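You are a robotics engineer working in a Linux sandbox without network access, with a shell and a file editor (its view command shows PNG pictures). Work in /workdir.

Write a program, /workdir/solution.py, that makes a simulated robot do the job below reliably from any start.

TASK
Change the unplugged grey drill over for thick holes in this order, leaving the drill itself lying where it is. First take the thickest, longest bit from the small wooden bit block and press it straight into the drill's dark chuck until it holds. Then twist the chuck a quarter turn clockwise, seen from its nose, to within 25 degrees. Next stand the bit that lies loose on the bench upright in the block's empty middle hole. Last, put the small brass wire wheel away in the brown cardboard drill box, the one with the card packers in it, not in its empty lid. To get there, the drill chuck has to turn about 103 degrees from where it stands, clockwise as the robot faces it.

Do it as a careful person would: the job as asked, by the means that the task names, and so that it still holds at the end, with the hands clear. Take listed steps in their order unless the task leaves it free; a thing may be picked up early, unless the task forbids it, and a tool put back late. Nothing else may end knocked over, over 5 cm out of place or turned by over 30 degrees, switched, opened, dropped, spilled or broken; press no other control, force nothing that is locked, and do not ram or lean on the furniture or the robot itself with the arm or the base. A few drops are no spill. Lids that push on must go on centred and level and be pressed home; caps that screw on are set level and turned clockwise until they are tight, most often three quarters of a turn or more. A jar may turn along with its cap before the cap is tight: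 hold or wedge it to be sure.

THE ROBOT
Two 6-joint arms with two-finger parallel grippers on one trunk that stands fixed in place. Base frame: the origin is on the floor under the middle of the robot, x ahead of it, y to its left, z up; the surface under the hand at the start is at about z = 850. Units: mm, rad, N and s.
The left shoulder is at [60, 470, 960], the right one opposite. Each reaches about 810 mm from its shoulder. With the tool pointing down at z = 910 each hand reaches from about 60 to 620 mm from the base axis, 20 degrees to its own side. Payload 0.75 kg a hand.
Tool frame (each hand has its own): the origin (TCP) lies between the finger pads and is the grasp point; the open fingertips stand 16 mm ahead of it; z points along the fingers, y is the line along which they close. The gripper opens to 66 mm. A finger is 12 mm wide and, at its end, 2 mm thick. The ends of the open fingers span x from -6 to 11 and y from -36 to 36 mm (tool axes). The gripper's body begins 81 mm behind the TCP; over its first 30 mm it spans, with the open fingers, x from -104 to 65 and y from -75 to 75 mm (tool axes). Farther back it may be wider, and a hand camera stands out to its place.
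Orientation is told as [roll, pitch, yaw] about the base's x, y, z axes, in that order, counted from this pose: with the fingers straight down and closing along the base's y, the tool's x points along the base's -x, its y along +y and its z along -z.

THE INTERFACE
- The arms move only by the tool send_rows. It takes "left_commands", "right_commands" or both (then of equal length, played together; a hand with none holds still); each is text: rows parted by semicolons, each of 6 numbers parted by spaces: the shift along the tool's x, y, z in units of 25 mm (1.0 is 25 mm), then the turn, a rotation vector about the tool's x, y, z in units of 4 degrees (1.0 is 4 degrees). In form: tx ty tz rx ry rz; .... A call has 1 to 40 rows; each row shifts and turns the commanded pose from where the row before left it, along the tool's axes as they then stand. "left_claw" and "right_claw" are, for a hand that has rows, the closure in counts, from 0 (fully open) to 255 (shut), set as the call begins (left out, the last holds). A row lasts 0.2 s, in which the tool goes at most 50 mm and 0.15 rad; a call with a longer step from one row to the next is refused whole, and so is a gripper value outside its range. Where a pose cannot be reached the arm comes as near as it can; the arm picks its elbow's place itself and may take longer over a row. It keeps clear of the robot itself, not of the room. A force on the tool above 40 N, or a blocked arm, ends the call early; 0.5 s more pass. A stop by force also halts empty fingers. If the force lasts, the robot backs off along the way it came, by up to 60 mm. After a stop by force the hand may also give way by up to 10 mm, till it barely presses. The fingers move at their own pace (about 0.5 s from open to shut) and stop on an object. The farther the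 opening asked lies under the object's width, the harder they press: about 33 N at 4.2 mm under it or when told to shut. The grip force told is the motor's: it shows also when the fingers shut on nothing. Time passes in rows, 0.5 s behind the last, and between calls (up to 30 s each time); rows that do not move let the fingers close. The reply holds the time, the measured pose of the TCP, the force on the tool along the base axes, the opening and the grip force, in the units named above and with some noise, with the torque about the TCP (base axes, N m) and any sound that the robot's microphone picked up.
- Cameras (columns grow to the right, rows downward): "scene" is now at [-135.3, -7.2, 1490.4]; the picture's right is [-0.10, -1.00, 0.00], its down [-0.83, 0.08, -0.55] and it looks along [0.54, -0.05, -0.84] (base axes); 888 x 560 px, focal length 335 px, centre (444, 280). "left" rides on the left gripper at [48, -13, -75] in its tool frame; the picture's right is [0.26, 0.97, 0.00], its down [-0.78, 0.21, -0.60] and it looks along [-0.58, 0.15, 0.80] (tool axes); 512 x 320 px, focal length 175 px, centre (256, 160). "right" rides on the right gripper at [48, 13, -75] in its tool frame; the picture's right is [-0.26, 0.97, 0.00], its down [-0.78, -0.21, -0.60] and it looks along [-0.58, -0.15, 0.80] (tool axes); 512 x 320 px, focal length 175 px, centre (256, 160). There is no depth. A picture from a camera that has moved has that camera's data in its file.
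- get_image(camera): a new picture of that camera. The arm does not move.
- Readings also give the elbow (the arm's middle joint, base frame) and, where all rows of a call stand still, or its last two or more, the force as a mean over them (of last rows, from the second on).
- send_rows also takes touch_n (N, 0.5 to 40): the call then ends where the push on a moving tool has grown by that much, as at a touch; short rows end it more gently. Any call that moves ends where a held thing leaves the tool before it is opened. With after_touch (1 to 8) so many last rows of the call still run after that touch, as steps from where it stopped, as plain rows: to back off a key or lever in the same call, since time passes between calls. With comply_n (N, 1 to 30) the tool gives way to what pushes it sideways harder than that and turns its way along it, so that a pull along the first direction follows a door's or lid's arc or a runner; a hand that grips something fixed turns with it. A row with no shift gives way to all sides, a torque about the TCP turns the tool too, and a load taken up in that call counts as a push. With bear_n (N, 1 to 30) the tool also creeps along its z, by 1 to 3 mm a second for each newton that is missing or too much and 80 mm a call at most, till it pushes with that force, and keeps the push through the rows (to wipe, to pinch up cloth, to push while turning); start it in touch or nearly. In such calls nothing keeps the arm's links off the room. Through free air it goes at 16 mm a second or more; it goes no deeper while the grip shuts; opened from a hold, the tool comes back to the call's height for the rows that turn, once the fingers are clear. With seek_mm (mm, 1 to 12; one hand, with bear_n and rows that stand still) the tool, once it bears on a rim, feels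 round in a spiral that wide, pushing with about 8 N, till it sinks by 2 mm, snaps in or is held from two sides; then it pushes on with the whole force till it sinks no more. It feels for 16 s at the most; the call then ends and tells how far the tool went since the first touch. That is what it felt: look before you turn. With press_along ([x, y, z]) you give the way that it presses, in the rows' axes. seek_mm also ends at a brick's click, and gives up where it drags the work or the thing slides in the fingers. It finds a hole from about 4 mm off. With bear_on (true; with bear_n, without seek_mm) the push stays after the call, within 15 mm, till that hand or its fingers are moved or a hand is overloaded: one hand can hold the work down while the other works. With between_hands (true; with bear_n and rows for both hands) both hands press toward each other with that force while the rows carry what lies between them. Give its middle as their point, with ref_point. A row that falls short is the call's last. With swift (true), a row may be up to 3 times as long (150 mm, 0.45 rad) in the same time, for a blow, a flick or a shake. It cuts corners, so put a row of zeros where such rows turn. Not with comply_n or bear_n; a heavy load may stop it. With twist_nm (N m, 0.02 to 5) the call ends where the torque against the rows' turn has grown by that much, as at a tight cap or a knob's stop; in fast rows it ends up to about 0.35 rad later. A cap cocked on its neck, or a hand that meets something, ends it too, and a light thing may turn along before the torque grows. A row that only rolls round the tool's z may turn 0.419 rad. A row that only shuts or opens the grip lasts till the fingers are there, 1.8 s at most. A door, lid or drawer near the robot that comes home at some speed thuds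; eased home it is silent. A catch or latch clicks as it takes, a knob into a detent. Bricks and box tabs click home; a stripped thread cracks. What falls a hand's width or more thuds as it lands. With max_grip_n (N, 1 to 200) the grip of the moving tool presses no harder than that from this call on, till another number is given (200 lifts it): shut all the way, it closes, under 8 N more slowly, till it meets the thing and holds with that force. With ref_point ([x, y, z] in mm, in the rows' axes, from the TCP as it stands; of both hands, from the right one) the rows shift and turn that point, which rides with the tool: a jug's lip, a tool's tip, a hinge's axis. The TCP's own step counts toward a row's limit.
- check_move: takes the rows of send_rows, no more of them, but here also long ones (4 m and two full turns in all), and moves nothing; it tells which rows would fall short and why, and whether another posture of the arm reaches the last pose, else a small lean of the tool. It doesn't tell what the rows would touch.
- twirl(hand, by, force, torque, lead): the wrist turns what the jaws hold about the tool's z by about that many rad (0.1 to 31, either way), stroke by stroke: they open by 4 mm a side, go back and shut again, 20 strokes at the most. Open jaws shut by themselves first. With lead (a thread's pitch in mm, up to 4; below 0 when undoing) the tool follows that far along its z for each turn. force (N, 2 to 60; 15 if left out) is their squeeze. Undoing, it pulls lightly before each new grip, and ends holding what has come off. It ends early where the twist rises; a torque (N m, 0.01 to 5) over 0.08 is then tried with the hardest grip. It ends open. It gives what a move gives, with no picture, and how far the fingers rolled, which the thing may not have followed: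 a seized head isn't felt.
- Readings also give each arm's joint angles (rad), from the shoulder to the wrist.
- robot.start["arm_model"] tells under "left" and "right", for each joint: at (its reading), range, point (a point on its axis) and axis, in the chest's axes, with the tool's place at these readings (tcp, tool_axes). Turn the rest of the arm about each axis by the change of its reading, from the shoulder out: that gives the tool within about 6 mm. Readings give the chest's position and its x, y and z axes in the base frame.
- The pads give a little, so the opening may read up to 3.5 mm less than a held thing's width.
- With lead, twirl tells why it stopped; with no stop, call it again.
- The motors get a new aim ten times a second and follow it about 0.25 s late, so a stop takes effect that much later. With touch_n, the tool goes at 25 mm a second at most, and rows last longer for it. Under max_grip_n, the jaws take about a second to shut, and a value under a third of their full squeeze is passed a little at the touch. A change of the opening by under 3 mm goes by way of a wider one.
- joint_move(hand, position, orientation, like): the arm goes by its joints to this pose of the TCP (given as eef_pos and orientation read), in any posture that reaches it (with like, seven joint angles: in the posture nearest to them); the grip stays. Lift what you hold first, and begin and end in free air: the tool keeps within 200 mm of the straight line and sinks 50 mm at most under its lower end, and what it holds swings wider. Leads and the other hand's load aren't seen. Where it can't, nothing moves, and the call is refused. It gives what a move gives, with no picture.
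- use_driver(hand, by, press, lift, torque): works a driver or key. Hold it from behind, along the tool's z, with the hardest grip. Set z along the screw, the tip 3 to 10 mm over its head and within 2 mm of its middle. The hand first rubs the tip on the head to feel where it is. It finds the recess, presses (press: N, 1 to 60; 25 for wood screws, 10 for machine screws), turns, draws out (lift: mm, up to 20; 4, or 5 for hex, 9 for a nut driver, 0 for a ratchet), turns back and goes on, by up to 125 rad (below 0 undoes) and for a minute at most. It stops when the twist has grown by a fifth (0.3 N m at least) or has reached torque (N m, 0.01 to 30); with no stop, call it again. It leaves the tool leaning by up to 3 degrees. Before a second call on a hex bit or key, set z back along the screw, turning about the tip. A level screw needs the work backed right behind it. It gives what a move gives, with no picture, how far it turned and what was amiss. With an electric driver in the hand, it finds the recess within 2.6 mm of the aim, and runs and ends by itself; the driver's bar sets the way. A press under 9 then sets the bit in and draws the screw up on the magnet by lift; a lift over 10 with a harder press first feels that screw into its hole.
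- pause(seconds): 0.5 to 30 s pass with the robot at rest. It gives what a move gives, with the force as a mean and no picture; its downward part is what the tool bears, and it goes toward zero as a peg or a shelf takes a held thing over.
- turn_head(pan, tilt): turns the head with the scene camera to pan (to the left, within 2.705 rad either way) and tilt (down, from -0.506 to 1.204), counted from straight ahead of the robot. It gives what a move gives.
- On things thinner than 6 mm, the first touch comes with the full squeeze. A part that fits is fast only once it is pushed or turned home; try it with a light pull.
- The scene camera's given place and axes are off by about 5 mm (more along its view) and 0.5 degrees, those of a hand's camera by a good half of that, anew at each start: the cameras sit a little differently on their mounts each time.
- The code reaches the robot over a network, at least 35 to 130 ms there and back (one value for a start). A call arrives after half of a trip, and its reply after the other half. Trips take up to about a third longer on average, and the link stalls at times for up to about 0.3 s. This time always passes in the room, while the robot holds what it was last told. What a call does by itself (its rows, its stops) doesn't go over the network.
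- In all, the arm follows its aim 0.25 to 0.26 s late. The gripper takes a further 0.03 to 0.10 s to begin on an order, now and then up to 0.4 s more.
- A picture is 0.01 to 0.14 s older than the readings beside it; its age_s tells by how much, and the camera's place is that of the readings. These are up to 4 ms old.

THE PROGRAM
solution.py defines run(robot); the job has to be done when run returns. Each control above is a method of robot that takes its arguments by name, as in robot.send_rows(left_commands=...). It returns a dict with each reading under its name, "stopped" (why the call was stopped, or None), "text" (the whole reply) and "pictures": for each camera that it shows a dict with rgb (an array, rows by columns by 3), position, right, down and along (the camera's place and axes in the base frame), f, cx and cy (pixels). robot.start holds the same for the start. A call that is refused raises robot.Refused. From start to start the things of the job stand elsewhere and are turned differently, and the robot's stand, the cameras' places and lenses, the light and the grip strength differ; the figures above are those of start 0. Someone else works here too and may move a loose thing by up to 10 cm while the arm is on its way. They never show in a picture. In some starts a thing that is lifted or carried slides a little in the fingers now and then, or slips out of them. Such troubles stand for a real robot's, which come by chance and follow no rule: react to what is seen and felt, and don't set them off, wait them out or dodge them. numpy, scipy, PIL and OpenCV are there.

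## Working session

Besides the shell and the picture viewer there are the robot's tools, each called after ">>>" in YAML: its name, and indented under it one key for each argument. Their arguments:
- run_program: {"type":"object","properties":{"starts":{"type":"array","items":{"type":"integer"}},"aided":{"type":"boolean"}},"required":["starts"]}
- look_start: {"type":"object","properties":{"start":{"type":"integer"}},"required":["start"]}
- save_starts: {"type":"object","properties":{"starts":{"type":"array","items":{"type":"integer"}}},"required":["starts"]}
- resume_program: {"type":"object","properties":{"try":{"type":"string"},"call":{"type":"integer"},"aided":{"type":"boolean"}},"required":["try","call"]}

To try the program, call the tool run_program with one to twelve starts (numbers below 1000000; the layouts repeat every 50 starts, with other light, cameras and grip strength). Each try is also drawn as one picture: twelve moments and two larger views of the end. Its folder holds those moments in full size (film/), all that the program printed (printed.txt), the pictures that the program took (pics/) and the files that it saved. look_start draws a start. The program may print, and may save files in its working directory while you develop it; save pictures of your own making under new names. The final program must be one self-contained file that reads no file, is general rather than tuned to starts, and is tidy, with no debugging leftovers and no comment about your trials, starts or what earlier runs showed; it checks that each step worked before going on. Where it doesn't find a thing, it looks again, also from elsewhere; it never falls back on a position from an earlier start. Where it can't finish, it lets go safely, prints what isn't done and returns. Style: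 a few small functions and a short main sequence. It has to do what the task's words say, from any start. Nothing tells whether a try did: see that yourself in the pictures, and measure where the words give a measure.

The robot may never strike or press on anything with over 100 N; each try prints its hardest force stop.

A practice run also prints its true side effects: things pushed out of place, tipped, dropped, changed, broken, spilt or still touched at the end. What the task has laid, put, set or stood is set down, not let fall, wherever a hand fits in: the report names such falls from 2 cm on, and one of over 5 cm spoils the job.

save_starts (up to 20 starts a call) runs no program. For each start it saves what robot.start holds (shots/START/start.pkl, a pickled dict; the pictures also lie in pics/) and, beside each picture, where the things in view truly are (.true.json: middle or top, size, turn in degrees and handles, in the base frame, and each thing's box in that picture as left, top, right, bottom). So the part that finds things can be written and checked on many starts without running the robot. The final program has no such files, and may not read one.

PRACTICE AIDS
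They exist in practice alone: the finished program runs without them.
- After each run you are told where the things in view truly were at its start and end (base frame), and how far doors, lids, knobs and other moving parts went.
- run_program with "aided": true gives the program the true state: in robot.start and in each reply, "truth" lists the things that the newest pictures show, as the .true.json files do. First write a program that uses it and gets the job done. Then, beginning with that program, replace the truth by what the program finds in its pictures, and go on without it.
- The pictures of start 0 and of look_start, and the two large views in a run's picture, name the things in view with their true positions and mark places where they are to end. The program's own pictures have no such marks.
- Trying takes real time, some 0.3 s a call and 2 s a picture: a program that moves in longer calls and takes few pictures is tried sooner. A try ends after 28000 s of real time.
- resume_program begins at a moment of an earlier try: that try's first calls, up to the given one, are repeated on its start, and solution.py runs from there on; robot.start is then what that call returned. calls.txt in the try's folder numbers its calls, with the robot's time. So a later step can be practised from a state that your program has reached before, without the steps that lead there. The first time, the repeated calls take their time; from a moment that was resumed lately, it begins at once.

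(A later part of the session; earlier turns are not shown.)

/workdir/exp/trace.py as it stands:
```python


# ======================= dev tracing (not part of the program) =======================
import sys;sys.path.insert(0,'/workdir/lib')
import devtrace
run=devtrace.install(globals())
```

>>> run_program:
  starts: [65,68,58,52,94,91]
  aided: true

```text
start 65: the program ran to its end; ended at 527 s after 344 calls; force stops 0; side effects: none; picture: runs/027_start65/film.png
truly, at the start (base frame, mm): drill chuck nose middle [355.0, 34.0, 874.0], turned 92.0 degrees; drill chuck middle [374.0, 27.0, 877.0], turned to 12.8 degrees (shut 0.0, open 360.0); medium drill bit middle [316.0, -180.0, 853.0], turned -90.0 degrees; bit block slot top [469.0, -205.0, 857.0], turned -172.0 degrees; wire wheel middle [266.0, 271.0, 874.0], turned 24.0 degrees; cardboard drill box top [619.0, 310.0, 853.0], turned -85.0 degrees; thick drill bit middle [427.0, -211.0, 911.0], turned -172.0 degrees; electric drill middle [485.0, 21.0, 892.0], turned -21.0 degrees; drill trigger middle [518.0, 22.0, 896.0], slid to -0.0 (shut 0.0, open 7.0); drill bit block middle [469.0, -205.0, 865.0], turned -172.0 degrees; thin drill bit middle [511.0, -199.0, 899.0], turned -172.0 degrees; grey drill cord middle [547.0, 20.0, 911.0]; drill plug middle [567.0, -114.0, 872.0], turned -102.0 degrees
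truly, at the end (base frame, mm): drill chuck nose middle [364.0, 42.0, 874.0], turned -108.0 degrees; drill chuck middle [383.0, 36.0, 876.0], turned to -103.1 degrees (shut 0.0, open 360.0); medium drill bit middle [466.0, -207.0, 905.0], turned -12.0 degrees; bit block slot top [466.0, -207.0, 857.0], turned -171.0 degrees; wire wheel middle [582.0, 333.0, 867.0], turned 158.0 degrees; cardboard drill box top [619.0, 310.0, 853.0], turned -85.0 degrees; cartridge fuse middle [384.0, -520.0, 857.0], turned -80.0 degrees; cartridge fuse middle [384.0, -595.0, 857.0], turned -105.0 degrees; gate battery middle [495.0, -640.0, 897.0], turned -87.0 degrees; wood chip middle [543.0, -395.0, 852.0], turned -120.0 degrees; drill bit block middle [466.0, -207.0, 865.0], turned -171.0 degrees; thin drill bit middle [508.0, -201.0, 899.0], turned -171.0 degrees; inner bench outlet switch middle [625.0, -595.0, 1033.0], turned to 0.0 degrees (shut 0.0, open 48.0); cardboard box lid middle [598.0, 565.0, 926.0], turned -85.0 degrees; timber batten middle [300.0, 820.0, 870.0], turned -88.0 degrees; cardboard drill box middle [619.0, 310.0, 887.0], turned -85.0 degrees
truly, parts that move: drill chuck turns from 0 (shut) to 360 (open) degrees: 12.8 at the start, -103.1 to 13 on the way, -103.1 at the end; drill trigger slides from 0 (shut) to 7 (open) mm: -0 at the start, -0 to 1.5 on the way, -0 at the end; inner bench outlet switch turns from 0 (shut) to 48 (open) degrees: 0 at the start, 0 to 0 on the way, 0 at the end; blue charger black clamp lever turns from 0 (shut) to 28 (open) degrees: -0 at the start, -0 to -0 on the way, -0 at the end; multimeter dial turns from 0 (shut) to 180 (open) degrees: 0 at the start, 0 to 0 on the way, 0 at the end; start key slides from 0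 (shut) to 2 (open) mm: -0 at the start, -0 to -0 on the way, -0 at the end; blue charger red clamp lever turns from 0 (shut) to 28 (open) degrees: -0 at the start, -0 to -0 on the way, -0 at the end; charge rate knob turns from 0 (shut) to 120 (open) degrees: 60 at the start, 60 to 60 on the way, 60 at the end

start 68: the program ran to its end; ended at 437 s after 266 calls; force stops 0; side effects: wire wheel is still touched; picture: runs/027_start68/film.png
truly, at the start (base frame, mm): drill chuck nose middle [367.0, 31.0, 883.0], turned 89.0 degrees; drill chuck middle [387.0, 31.0, 883.0], turned to 1.0 degrees (shut 0.0, open 360.0); medium drill bit middle [316.0, -180.0, 853.0], turned -90.0 degrees; bit block slot top [414.0, -76.0, 857.0], turned 13.0 degrees; wire wheel middle [257.0, 243.0, 874.0], turned -141.0 degrees; cardboard drill box top [619.0, 310.0, 853.0], turned -85.0 degrees; thin drill bit middle [373.0, -85.0, 899.0], turned 13.0 degrees; thick drill bit middle [455.0, -67.0, 911.0], turned 13.0 degrees; drill bit block middle [414.0, -76.0, 865.0], turned 13.0 degrees; grey drill cord middle [535.0, -152.0, 893.0]; electric drill middle [494.0, 64.0, 877.0], turned -1.0 degrees; drill trigger middle [525.0, 76.0, 874.0], slid to -0.0 (shut 0.0, open 7.0); drill plug middle [584.0, -100.0, 871.0], turned -90.0 degrees; cardboard drill box middle [619.0, 310.0, 887.0], turned -85.0 degrees
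truly, at the end (base frame, mm): drill chuck nose middle [367.0, 33.0, 884.0], turned -91.0 degrees; drill chuck middle [388.0, 32.0, 884.0], turned to -94.8 degrees (shut 0.0, open 360.0); medium drill bit middle [411.0, -79.0, 905.0], turned -177.0 degrees; bit block slot top [411.0, -79.0, 857.0], turned 13.0 degrees; wire wheel middle [207.0, 554.0, 838.0], turned 166.0 degrees; cardboard drill box top [619.0, 310.0, 853.0], turned -85.0 degrees; cartridge fuse middle [384.0, -520.0, 857.0], turned -80.0 degrees; cartridge fuse middle [384.0, -595.0, 857.0], turned -105.0 degrees; gate battery middle [495.0, -640.0, 897.0], turned -87.0 degrees; wood chip middle [543.0, -395.0, 852.0], turned -120.0 degrees; inner bench outlet switch middle [625.0, -595.0, 1033.0], turned to 0.0 degrees (shut 0.0, open 48.0); cardboard box lid middle [598.0, 565.0, 926.0], turned -85.0 degrees; thin drill bit middle [370.0, -88.0, 899.0], turned 13.0 degrees; timber batten middle [300.0, 820.0, 870.0], turned -88.0 degrees; cardboard drill box middle [619.0, 310.0, 887.0], turned -85.0 degrees; grey drill cord middle [534.0, -150.0, 891.0]
truly, parts that move: drill chuck turns from 0 (shut) to 360 (open) degrees: 1 at the start, -94.8 to 1 on the way, -94.8 at the end; drill trigger slides from 0 (shut) to 7 (open) mm: -0 at the start, -0 to -0 on the way, -0 at the end; inner bench outlet switch turns from 0 (shut) to 48 (open) degrees: 0 at the start, 0 to 0 on the way, 0 at the end; blue charger black clamp lever turns from 0 (shut) to 28 (open) degrees: -0 at the start, -0 to -0 on the way, -0 at the end; multimeter dial turns from 0 (shut) to 180 (open) degrees: 0 at the start, 0 to 0 on the way, 0 at the end; outer bench outlet switch turns from 0 (shut) to 48 (open) degrees: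 0 at the start, 0 to 0 on the way, 0 at the end

start 58: the program ran to its end; ended at 566 s after 325 calls; force stops 0; side effects: none; picture: runs/027_start58/film.png
truly, at the start (base frame, mm): drill chuck nose middle [367.0, 30.0, 883.0], turned 90.0 degrees; drill chuck middle [388.0, 29.0, 883.0], turned to 1.0 degrees (shut 0.0, open 360.0); medium drill bit middle [316.0, -180.0, 853.0], turned -90.0 degrees; bit block slot top [402.0, -278.0, 857.0], turned -33.0 degrees; wire wheel middle [307.0, 80.0, 874.0], turned -145.0 degrees; cardboard drill box top [619.0, 310.0, 853.0], turned -85.0 degrees; thin drill bit middle [367.0, -255.0, 899.0], turned -33.0 degrees; thick drill bit middle [437.0, -301.0, 911.0], turned -33.0 degrees; drill bit block middle [402.0, -278.0, 865.0], turned -33.0 degrees; electric drill middle [494.0, 63.0, 877.0], turned 0.0 degrees; drill trigger middle [525.0, 76.0, 874.0], slid to -0.0 (shut 0.0, open 7.0); grey drill cord middle [561.0, -175.0, 892.0]; drill plug middle [584.0, -100.0, 871.0], turned -90.0 degrees
truly, at the end (base frame, mm): drill chuck nose middle [368.0, 32.0, 884.0], turned -91.0 degrees; drill chuck middle [388.0, 32.0, 884.0], turned to -92.0 degrees (shut 0.0, open 360.0); medium drill bit middle [402.0, -278.0, 905.0], turned -145.0 degrees; bit block slot top [402.0, -277.0, 857.0], turned -35.0 degrees; wire wheel middle [576.0, 329.0, 868.0], turned 157.0 degrees; cardboard drill box top [619.0, 310.0, 853.0], turned -85.0 degrees; cartridge fuse middle [384.0, -520.0, 857.0], turned -80.0 degrees; thin drill bit middle [368.0, -253.0, 899.0], turned -35.0 degrees; cartridge fuse middle [384.0, -595.0, 857.0], turned -105.0 degrees; drill bit block middle [402.0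, -277.0, 865.0], turned -35.0 degrees; gate battery middle [495.0, -640.0, 897.0], turned -87.0 degrees; wood chip middle [543.0, -395.0, 852.0], turned -120.0 degrees; inner bench outlet switch middle [625.0, -595.0, 1033.0], turned to 0.0 degrees (shut 0.0, open 48.0); cardboard box lid middle [598.0, 565.0, 926.0], turned -85.0 degrees; timber batten middle [300.0, 820.0, 870.0], turned -88.0 degrees; cardboard drill box middle [619.0, 310.0, 887.0], turned -85.0 degrees
truly, parts that move: drill chuck turns from 0 (shut) to 360 (open) degrees: 1 at the start, -92 to 1 on the way, -92 at the end; drill trigger slides from 0 (shut) to 7 (open) mm: -0 at the start, -0 to -0 on the way, -0 at the end; inner bench outlet switch turns from 0 (shut) to 48 (open) degrees: 0 at the start, 0 to 0 on the way, 0 at the end; blue charger black clamp lever turns from 0 (shut) to 28 (open) degrees: -0 at the start, -0 to -0 on the way, -0 at the end; multimeter dial turns from 0 (shut) to 180 (open) degrees: 0 at the start, 0 to 0 on the way, 0 at the end; charge rate knob turns from 0 (shut) to 120 (open) degrees: 60 at the start, 60 to 60 on the way, 60 at the end

start 52: the program ran to its end; ended at 517 s after 304 calls; force stops 0; side effects: none; picture: runs/027_start52/film.png
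truly, at the start (base frame, mm): drill chuck nose middle [367.0, -19.0, 883.0], turned 89.0 degrees; drill chuck middle [387.0, -19.0, 883.0], turned to 1.2 degrees (shut 0.0, open 360.0); medium drill bit middle [316.0, -230.0, 853.0], turned -90.0 degrees; bit block slot top [370.0, -375.0, 857.0], turned 172.0 degrees; wire wheel middle [249.0, 142.0, 874.0], turned 158.0 degrees; cardboard drill box top [619.0, 260.0, 853.0], turned -85.0 degrees; thick drill bit middle [328.0, -369.0, 911.0], turned 172.0 degrees; thin drill bit middle [412.0, -381.0, 899.0], turned 172.0 degrees; drill bit block middle [370.0, -375.0, 865.0], turned 172.0 degrees; grey drill cord middle [541.0, -216.0, 896.0]; electric drill middle [494.0, 14.0, 877.0], turned -1.0 degrees; drill trigger middle [525.0, 26.0, 874.0], slid to -0.0 (shut 0.0, open 7.0); drill plug middle [584.0, -150.0, 871.0], turned -90.0 degrees; wood chip middle [543.0, -445.0, 852.0], turned -120.0 degrees; cartridge fuse middle [384.0, -570.0, 857.0], turned -80.0 degrees; blue charger plug middle [644.0, -409.0, 867.0], turned 134.0 degrees
truly, at the end (base frame, mm): drill chuck nose middle [368.0, -16.0, 884.0], turned -92.0 degrees; drill chuck middle [388.0, -17.0, 884.0], turned to -98.3 degrees (shut 0.0, open 360.0); medium drill bit middle [372.0, -377.0, 905.0], turned 115.0 degrees; bit block slot top [372.0, -377.0, 857.0], turned 172.0 degrees; wire wheel middle [583.0, 288.0, 868.0], turned 131.0 degrees; cardboard drill box top [619.0, 260.0, 853.0], turned -85.0 degrees; thin drill bit middle [414.0, -383.0, 899.0], turned 172.0 degrees; drill bit block middle [372.0, -377.0, 865.0], turned 172.0 degrees; cartridge fuse middle [384.0, -570.0, 857.0], turned -80.0 degrees; cartridge fuse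 middle [384.0, -645.0, 857.0], turned -105.0 degrees; wood chip middle [543.0, -445.0, 852.0], turned -120.0 degrees; timber batten middle [300.0, 770.0, 870.0], turned -88.0 degrees; gate battery middle [495.0, -690.0, 897.0], turned -87.0 degrees; cardboard box lid middle [598.0, 515.0, 926.0], turned -85.0 degrees; grey drill cord middle [541.0, -215.0, 896.0]; inner bench outlet switch middle [625.0, -645.0, 1033.0], turned to 0.0 degrees (shut 0.0, open 48.0)
truly, parts that move: drill chuck turns from 0 (shut) to 360 (open) degrees: 1.2 at the start, -98.3 to 1.3 on the way, -98.3 at the end; drill trigger slides from 0 (shut) to 7 (open) mm: -0 at the start, -0 to -0 on the way, -0 at the end; inner bench outlet switch turns from 0 (shut) to 48 (open) degrees: 0 at the start, 0 to 0 on the way, 0 at the end; blue charger black clamp lever turns from 0 (shut) to 28 (open) degrees: -0 at the start, -0 to -0 on the way, -0 at the end; multimeter dial turns from 0 (shut) to 180 (open) degrees: 0 at the start, 0 to 0 on the way, 0 at the end; charge rate knob turns from 0 (shut) to 120 (open) degrees: 60 at the start, 60 to 60 on the way, 60 at the end

start 94: the program ran to its end; ended at 592 s after 379 calls; force stops 0; side effects: none; picture: runs/027_start94/film.png
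truly, at the start (base frame, mm): drill chuck nose middle [405.0, -16.0, 874.0], turned 92.0 degrees; drill chuck middle [424.0, -23.0, 877.0], turned to 12.8 degrees (shut 0.0, open 360.0); medium drill bit middle [366.0, -230.0, 853.0], turned -90.0 degrees; bit block slot top [530.0, -259.0, 857.0], turned 111.0 degrees; wire wheel middle [356.0, 234.0, 874.0], turned -43.0 degrees; cardboard drill box top [669.0, 260.0, 853.0], turned -85.0 degrees; thick drill bit middle [515.0, -220.0, 911.0], turned 111.0 degrees; thin drill bit middle [545.0, -298.0, 899.0], turned 111.0 degrees; drill bit block middle [530.0, -259.0, 865.0], turned 111.0 degrees; electric drill middle [535.0, -29.0, 892.0], turned -21.0 degrees; drill trigger middle [568.0, -28.0, 896.0], slid to -0.0 (shut 0.0, open 7.0); grey drill cord middle [597.0, -30.0, 911.0]; drill plug middle [617.0, -164.0, 872.0], turned -102.0 degrees
truly, at the end (base frame, mm): drill chuck nose middle [416.0, -10.0, 874.0], turned -106.0 degrees; drill chuck middle [435.0, -15.0, 876.0], turned to -82.8 degrees (shut 0.0, open 360.0); medium drill bit middle [532.0, -256.0, 905.0], turned 45.0 degrees; bit block slot top [532.0, -256.0, 857.0], turned 111.0 degrees; wire wheel middle [665.0, 303.0, 868.0], turned 119.0 degrees; cardboard drill box top [669.0, 260.0, 853.0], turned -85.0 degrees; cartridge fuse middle [434.0, -570.0, 857.0], turned -80.0 degrees; cartridge fuse middle [434.0, -645.0, 857.0], turned -105.0 degrees; timber batten middle [350.0, 770.0, 870.0], turned -88.0 degrees; drill bit block middle [532.0, -256.0, 865.0], turned 111.0 degrees; wood chip middle [593.0, -445.0, 852.0], turned -120.0 degrees; gate battery middle [545.0, -690.0, 897.0], turned -87.0 degrees; cardboard box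 lid middle [648.0, 515.0, 926.0], turned -85.0 degrees
truly, parts that move: drill chuck turns from 0 (shut) to 360 (open) degrees: 12.8 at the start, -82.8 to 12.8 on the way, -82.8 at the end; drill trigger slides from 0 (shut) to 7 (open) mm: -0 at the start, -0 to 2 on the way, -0 at the end; inner bench outlet switch turns from 0 (shut) to 48 (open) degrees: 0 at the start, 0 to 0 on the way, 0 at the end; blue charger black clamp lever turns from 0 (shut) to 28 (open) degrees: -0 at the start, -0 to -0 on the way, -0 at the end; start key slides from 0 (shut) to 2 (open) mm: -0 at the start, -0 to -0 on the way, -0 at the end; multimeter dial turns from 0 (shut) to 180 (open) degrees: 0 at the start, 0 to 0 on the way, 0 at the end; blue charger red clamp lever turns from 0 (shut) to 28 (open) degrees: -0 at the start, -0 to -0 on the way, -0 at the end; charge rate knob turns from 0 (shut) to 120 (open) degrees: 60 at the start, 60 to 60 on the way, 60 at the end

start 91: the program ran to its end; ended at 546 s after 342 calls; force stops 0; side effects: none; picture: runs/027_start91/film.png
truly, at the start (base frame, mm): drill chuck nose middle [367.0, -20.0, 883.0], turned 90.0 degrees; drill chuck middle [387.0, -20.0, 883.0], turned to 1.1 degrees (shut 0.0, open 360.0); medium drill bit middle [316.0, -230.0, 853.0], turned -90.0 degrees; bit block slot top [366.0, -144.0, 857.0], turned 82.0 degrees; wire wheel middle [291.0, 56.0, 874.0], turned 175.0 degrees; cardboard drill box top [619.0, 260.0, 853.0], turned -85.0 degrees; thin drill bit middle [360.0, -186.0, 899.0], turned 82.0 degrees; thick drill bit middle [372.0, -102.0, 911.0], turned 82.0 degrees; drill bit block middle [366.0, -144.0, 865.0], turned 82.0 degrees; grey drill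 cord middle [533.0, -186.0, 889.0]; electric drill middle [494.0, 14.0, 877.0], turned 0.0 degrees; drill trigger middle [525.0, 26.0, 874.0], slid to -0.0 (shut 0.0, open 7.0); drill plug middle [584.0, -150.0, 871.0], turned -90.0 degrees; wood chip middle [543.0, -445.0, 852.0], turned -120.0 degrees; cardboard drill box middle [619.0, 260.0, 887.0], turned -85.0 degrees
truly, at the end (base frame, mm): drill chuck nose middle [367.0, -16.0, 884.0], turned -92.0 degrees; drill chuck middle [388.0, -17.0, 884.0], turned to -90.0 degrees (shut 0.0, open 360.0); medium drill bit middle [364.0, -146.0, 905.0], turned 56.0 degrees; bit block slot top [364.0, -146.0, 857.0], turned 82.0 degrees; wire wheel middle [584.0, 286.0, 868.0], turned 133.0 degrees; cardboard drill box top [619.0, 260.0, 853.0], turned -85.0 degrees; cartridge fuse middle [384.0, -570.0, 857.0], turned -80.0 degrees; cartridge fuse middle [384.0, -645.0, 857.0], turned -105.0 degrees; thin drill bit middle [358.0, -188.0, 899.0], turned 82.0 degrees; card scrap middle [505.0, 389.0, 851.0], turned -70.0 degrees; wood chip middle [543.0, -445.0, 852.0], turned -120.0 degrees; timber batten middle [300.0, 770.0, 870.0], turned -88.0 degrees; gate battery middle [495.0, -690.0, 897.0], turned -87.0 degrees; drill bit block middle [364.0, -146.0, 865.0], turned 82.0 degrees; cardboard box lid middle [598.0, 515.0, 926.0], turned -85.0 degrees; grey drill cord middle [533.0, -186.0, 888.0]
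truly, parts that move: drill chuck turns from 0 (shut) to 360 (open) degrees: 1.1 at the start, -90 to 1.2 on the way, -90 at the end; drill trigger slides from 0 (shut) to 7 (open) mm: -0 at the start, -0 to -0 on the way, -0 at the end; blue charger black clamp lever turns from 0 (shut) to 28 (open) degrees: -0 at the start, -0 to -0 on the way, -0 at the end; multimeter dial turns from 0 (shut) to 180 (open) degrees: 0 at the start, 0 to 0 on the way, 0 at the end
```

```bash
cd /workdir; ls; wc -l src/*; cat tools/o.sh; cat tools/build.sh
```

```text
__pycache__
exp
lib
pics
runs
shots
solution.py
src
start0
tools
view
  109 src/00_head.py
  197 src/10_arm.py
  196 src/20_view.py
  238 src/30_parts.py
  198 src/40_room.py
  292 src/50_job.py
  104 src/90_main.py
 1334 total
#!/bin/bash
# o.sh RUN [from to] : compact trace
sed -e 's/np.float64//g' -e 's/^\[ *\([0-9]*\) *\([0-9]*\) cpu *[0-9]* v[0-9]*\]/\1/' -e 's/  */ /g' -e 's/\[ /[/g' -e 's/ \]/]/g' -e 's/\( 99\)\{4,\}/ ../' /workdir/runs/$1/out.txt | awk -v a=${2:-0} -v b=${3:-9999} '{if($1+0>0)n=$1+0; if(n>=a&&n<=b)print}' | cut -c1-150
#!/bin/bash
# build.sh [exp/x.py] : program (+ experiment) + tracing;  build.sh final : program alone
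cd /workdir; cat src/[0-9]*.py > lib/core.py
if [ "$1" = final ]; then cp lib/core.py solution.py; else cat lib/core.py $1 exp/trace.py > solution.py; fi; python3 -m py_compile solution.py
```

```bash
cd /workdir; cat src/00_head.py src/10_arm.py
```

```text
"""Change the drill over: thick bit into the chuck, twist the chuck, loose bit
into the block, wire wheel into the box.

The arms' readings are off by degrees, so the program first calibrates both arms
and all cameras against the grain of the bench. Everything is then measured by
fitting outlines of the known parts to the calibrated pictures.
"""
from copy import copy
from functools import cached_property, lru_cache
from itertools import product

import cv2
import numpy as np
from numpy.linalg import inv
from scipy import ndimage
from scipy.optimize import least_squares
from scipy.spatial import cKDTree
from scipy.spatial.transform import Rotation

X, Y, Z = np.eye(3)
DEG = np.pi / 180
BENCH = 850.0
AREA_CORNER, AREA_SIZE = np.array([120.0, -640.0]), (720, 1280)


class Trouble(Exception):
    """A step did not go as planned."""


# ---------------------------------------------------------------- geometry

def norm(v):
    return np.linalg.norm(v, axis=-1)


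def unit(v):
    return np.asarray(v) / norm(v)[..., None]


def turn(axis, angle=1.0):
    vectors = np.multiply.outer(angle, axis)
    return Rotation.from_rotvec(vectors.reshape(-1, 3)).as_matrix().reshape(vectors.shape + (3,))


def rotvec(matrix):
    return Rotation.from_matrix(matrix[..., :3, :3]).as_rotvec()


def heading(azimuth, elevation=0.0):
    return turn(Z, azimuth) @ turn(Y, -elevation) @ X


def pose(axes, origin):
    result = np.zeros(np.shape(axes)[:-2] + (4, 4))
    result[..., :3, :3], result[..., :3, 3], result[..., 3, 3] = axes, origin, 1
    return result


def apply(frame, points):
    return np.asarray(points) @ frame[:3, :3].T + frame[:3, 3]


def shifted(frame, shift):
    return pose(frame[:3, :3], frame[:3, 3] + shift)


def ahead(frame, distance, spin=0.0):
    """The frame moved along its own z and spun about it."""
    return frame @ pose(turn(Z, spin), distance * Z)


def about(point, rotation):
    return pose(rotation, point - rotation @ point)


def axes_from(z, x):
    """Right-handed axes with this z and with x as near to the given one as can be."""
    y = unit(np.cross(z, x))
    return np.column_stack([np.cross(y, unit(z)), y, unit(z)])


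def straight(start, end, step=20.0):
    """Poses along the straight way from start (left out) to end."""
    shift, spin = end[:3, 3] - start[:3, 3], rotvec(end @ inv(start))
    count = int(max(norm(shift), 300 * norm(spin)) / step) + 1
    share = np.arange(1, count + 1) / count
    return pose(turn(spin, share) @ start[:3, :3], start[:3, 3] + np.outer(share, shift))


def span(start, end, step):
    return np.linspace(start, end, int(np.max(np.abs(np.subtract(end, start))) / step) + 2)


def taper(near, far, step=15.0):
    """Points all through a tapered block, each end given as (z, x from, x to, y from, y to)."""
    return np.array([(x, y, z) for z, x0, x1, y0, y1 in span(near, far, step)
                     for x in span(x0, x1, step) for y in span(y0, y1, step)])


def brick(xs, ys, zs, step=15.0):
    return taper((zs[0], *xs, *ys), (zs[1], *xs, *ys), step)


def lathe(*profile):
    """Points on a convex round piece, given by (z, radius) pairs."""
    levels = np.concatenate([span(a, b, 6) for a, b in zip(profile, profile[1:])])
    ring = heading(np.arange(24) * 15 * DEG)
    return np.concatenate([z * Z + radius * ring for z, radius in levels])


# -------------------------------------------------------------------- arms

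APPROACH = 50


class Arm:
    """One arm. Poses are true ones; joint angles are those that the motors read."""

    FINGERS_DOWN = np.diag([-1.0, 1.0, -1.0])
    STIFFNESS = np.array([130, 90, 330, 60, 60, 20]) * 1000.0
    FINGER = [taper((15.5, -2.5, 8, 0, 2.5), (-30, -15, 20.5, 3, 23), 5),
              taper((-30, -15, 20.5, 3, 23), (-80, -28, 34, 6, 30), 12)]
    BODY = [brick((-32, 32), (-75, 75), (-125, -80)), brick((-112, -40), (-22, 22), (-155, -81)),
            brick((38, 65), (-28, 28), (-112, -80)), lathe((-125, 35), (-230, 38))[::5]]

    def __init__(self, robot, name, call):
        self.name, self.call = name, call
        model = robot.start["arm_model"][name]
        chest = np.round(robot.start["chest position"])
        joints = np.array(model["point"])[[1, 3, 5]] + chest
        tool = pose(proper(np.transpose(model["tool_axes"])), model["tcp"] + chest)
        self.shoulder = joints[0]
        self.links = norm(np.diff([*joints, tool[:3, 3]], axis=0))
        self.mount = inv(tool) @ camera_pose(robot.start["pictures"][name])
        self.errors = np.zeros(18)  # of the base (6), the joints' zeros (6), the camera (6)
        self.q = self.read_joints(tool)
        self.aim, self.command = self.q, tool
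        real = [0, 1, 3, 4, 5, 6]
        self.limits = np.array(model["range"])[real]
        self.limits[1:3] += (self.q - np.array(model["at"])[real])[1:3, None]
        self.limits[2, 0], self.limits[4] = 0.3, (0.3, 1.95)
        self.width, self.angles = robot.start[name + "_width"], model["at"]
        self.held = self.hold = None  # the part in the fingers, and its pose in the tool frame

    @property
    def tip(self):
        """The end of the held bit's shank, in the tool frame."""
        return self.hold[:3, 3]

    def read_chain(self, q):
        """Elbow, wrist and tool pose as the readings have them."""
        upper = turn(Z, q[..., 0]) @ turn(Y, q[..., 1])
        fore = upper @ turn(Y, q[..., 2])
        hand = fore @ turn(Z, q[..., 3]) @ turn(Y, q[..., 4]) @ turn(Z, q[..., 5])
        elbow = self.shoulder + self.links[0] * upper[..., 2]
        wrist = elbow + self.links[1] * fore[..., 2]
        return elbow, wrist, pose(hand, wrist + self.links[2] * hand[..., 2])

    def read_joints(self, tool):
        upper, fore, hand = self.links
        w = tool[..., :3, 3] - hand * tool[..., :3, 2] - self.shoulder
        waist = np.arctan2(w[..., 1], w[..., 0])
        elbow = np.arccos(np.clip((norm(w) ** 2 - upper ** 2 - fore ** 2) / (2 * upper * fore), -1, 1))
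        lean = (np.arctan2(norm(w[..., :2]), w[..., 2])
                - np.arctan2(fore * np.sin(elbow), upper + fore * np.cos(elbow)))
        m = turn(Y, -lean - elbow) @ turn(Z, -waist) @ tool[..., :3, :3]
        return np.stack([waist, lean, elbow, np.arctan2(m[..., 1, 2], m[..., 0, 2]),
                         np.arccos(np.clip(m[..., 2, 2], -1, 1)),
                         np.arctan2(m[..., 2, 1], -m[..., 2, 0])], axis=-1)

    def base(self):
        return shifted(about(self.shoulder, turn(self.errors[3:6])), self.errors[:3])

    def tool(self, q=None):
        return self.base() @ self.read_chain((self.q if q is None else q) + self.errors[6:12])[2]

    def joints(self, tool):
        return self.read_joints(inv(self.base()) @ tool) - self.errors[6:12]

    def eye(self):
        """The camera's pose in the tool frame."""
        return self.mount @ pose(turn(self.errors[15:18]), self.errors[12:15])

    def hand(self, width):
        """The hand's convex pieces in the tool frame, fingers first."""
        return [(piece + width / 2 * Y) * (1, side, 1) for piece in self.FINGER for side in (1, -1)] + self.BODY

    def load(self):
        return [apply(self.hold, self.held.points[::3])] if self.held else []

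    def pieces(self, q, width):
        """The convex pieces of hand and forearm in the room."""
        elbow, wrist = apply(self.base(), self.read_chain(q + self.errors[6:12])[:2])
        forearm = apply(pose(axes_from(elbow - wrist, Y), wrist), lathe((0, 40), (self.links[1], 40))[::5])
        return [apply(self.tool(q), piece) for piece in self.hand(width)] + [forearm]

    def slack(self, q):
        """How far the joints are from the ends of their useful range."""
        return np.minimum(q - self.limits[:, 0], self.limits[:, 1] - q).min(axis=-1)

    def levers(self, q, point=np.zeros(3)):
        """How a point of the tool moves with each joint, a row to a joint."""
        tools = self.tool(q[..., None, :] + 1e-5 * np.eye(7, 6))
        places = tools[..., :3, :3] @ point + tools[..., :3, 3]
        return (places[..., :6, :] - places[..., 6:, :]) / 1e-5

    def lag(self, q, way):
        """How far the aim must lead joints that move this way (-1 to 1), for friction and weight."""
        reach = norm((self.read_chain(q)[1] - self.shoulder)[..., :2])
        lead = way * np.array([2.6, 0, 6, 3.3, 3.6, 3]) + self.levers(q)[..., 2] * [0, 0.004, 0.011, 0.03, 0.026, 0]
        lead[..., 1] += (way[..., 1] - 1) * (3.5 + 0.035 * reach)
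        lead[..., 1:3] -= 1
        return lead / 1000

    def note(self, reply):
        axes = Rotation.from_euler("xyz", reply[self.name + "_orientation"]).as_matrix()
        self.q = self.read_joints(pose(axes @ self.FINGERS_DOWN, reply[self.name + "_eef_pos"]))
        self.width, self.angles = reply[self.name + "_width"], reply[self.name + "_joint angles"]

    def send(self, aims, **options):
        """Plays joint aims, one to a row. Rows count in 0.1 mm and mrad; the rest is carried over."""
        rows = []
        for self.aim in np.array(aims):
            for goal in straight(self.command, self.read_chain(self.aim)[2], 44):
                step = inv(self.command) @ goal
                shift, spin = step[:3, 3].round(1), rotvec(step).round(3)
                self.command = self.command @ pose(turn(spin), shift)
                rows.append(" ".join(f"{v:.6f}" for v in [*shift / 25, *spin / (4 * DEG)]))
        for first in range(0, len(rows), 40):
            options[self.name + "_commands"] = ";".join(rows[first:first + 40])
            reply = self.call("send_rows", **options)
            if reply["stopped"]:
                self.aim, self.command = self.q, self.read_chain(self.q)[2]
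                raise Trouble(f"the {self.name} arm was stopped ({reply['stopped']})")

    def nudge(self, aim):
        """Sets a nearby joint aim outright, which is steadier than a row."""
        tool = self.read_chain(aim)[2]
        angles = Rotation.from_matrix(tool[:3, :3] @ self.FINGERS_DOWN).as_euler("xyz")
        try:
            self.call("joint_move", hand=self.name, position=list(tool[:3, 3]), orientation=list(angles),
                      like=list(self.angles))
            self.aim, self.command = aim, tool
        except Trouble:
            self.send([aim])
        if self.held and self.width < 2:
            raise Trouble(f"the {self.held.name} has slipped out of the fingers")

    def gap(self, goal, point):
        return apply(goal, point) - apply(self.tool(), point)

    def steer(self, goal, point):
        """The joint angles that bring a point of the tool to where a nearby goal has it, and each joint's way."""
        gap, levers = self.gap(goal, point), self.levers(self.q, point)
        change = self.joints(goal) - self.q
        change -= np.clip(change, -0.008, 0.008)
        change += (gap - change @ levers) @ np.linalg.pinv(levers)
        return self.q + change, np.clip(change / (np.abs(change).max() + 1e-9) * 4 * min(norm(gap), 1), -1, 1)

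    def settle(self, goal, point, within, tries):
        """Nudges a point of the tool to the goal, learning by how much each joint falls short either way."""
        short = np.zeros((2, 6))
        for _ in range(tries):
            if norm(self.gap(goal, point)) > within:
                target, way = self.steer(goal, point)
                ways = np.clip([-way, way], 0, 1)
                self.nudge(target + self.lag(self.q, way) + (ways * short).sum(axis=0))
                short += 0.5 * ways * np.clip(target - self.q, -0.004, 0.004)

    def press(self, goal, point, force):
        """Steers for the goal while that point of the tool pushes with this force."""
        target, way = self.steer(goal, point)
        self.nudge(target + self.lag(self.q, way) + self.levers(self.q, point) @ force / self.STIFFNESS)

    def relax(self):
        self.nudge(self.q + self.lag(self.q, np.zeros(6)))

    def follow(self, path):
        """Follows joint angles, leading each joint by its friction."""
        steps = np.diff([self.q, *path], axis=0)
        if np.abs(steps).max() > 1:
            raise Trouble(f"the {self.name} arm cannot go that way")
        aims = path + self.lag(path, np.clip(steps / 0.001, -1, 1))
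        self.send([*aims, aims[-1]])

    def path(self, stops):
        """Joint angles from the present ones through these stops, a row's length apart."""
        fine = np.concatenate([np.linspace(a, b, 60) for a, b in zip([self.q, *stops], stops)])
        steps = inv(self.tool(fine[:-1])) @ self.tool(fine[1:])
        rows = np.cumsum([0, *np.maximum(norm(steps[:, :3, 3]) / 32, norm(rotvec(steps)) / 0.125)])
        marks = np.linspace(0, rows[-1], int(rows[-1]) + 2)[1:]
        return np.column_stack([np.interp(marks, rows, joint) for joint in fine.T])

    def move(self, goal, step=8.0):
        """Moves the tool, or what it holds, straight to where the goal has it."""
        hold = self.hold if self.held else np.eye(4)
        self.follow(self.joints(straight(self.tool() @ hold, goal @ hold, step) @ inv(hold)))

    def grip(self, opening, force=200):
        """Sets the fingers, which lets go of what they held, and tells how wide they then stand."""
        self.held = None
        self.send([self.aim] * 3, max_grip_n=force, **{self.name + "_claw": round(255 * (1 - opening / 66))})
        return self.width

    def withdraw(self):
        self.move(ahead(self.tool(), -APPROACH))
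```

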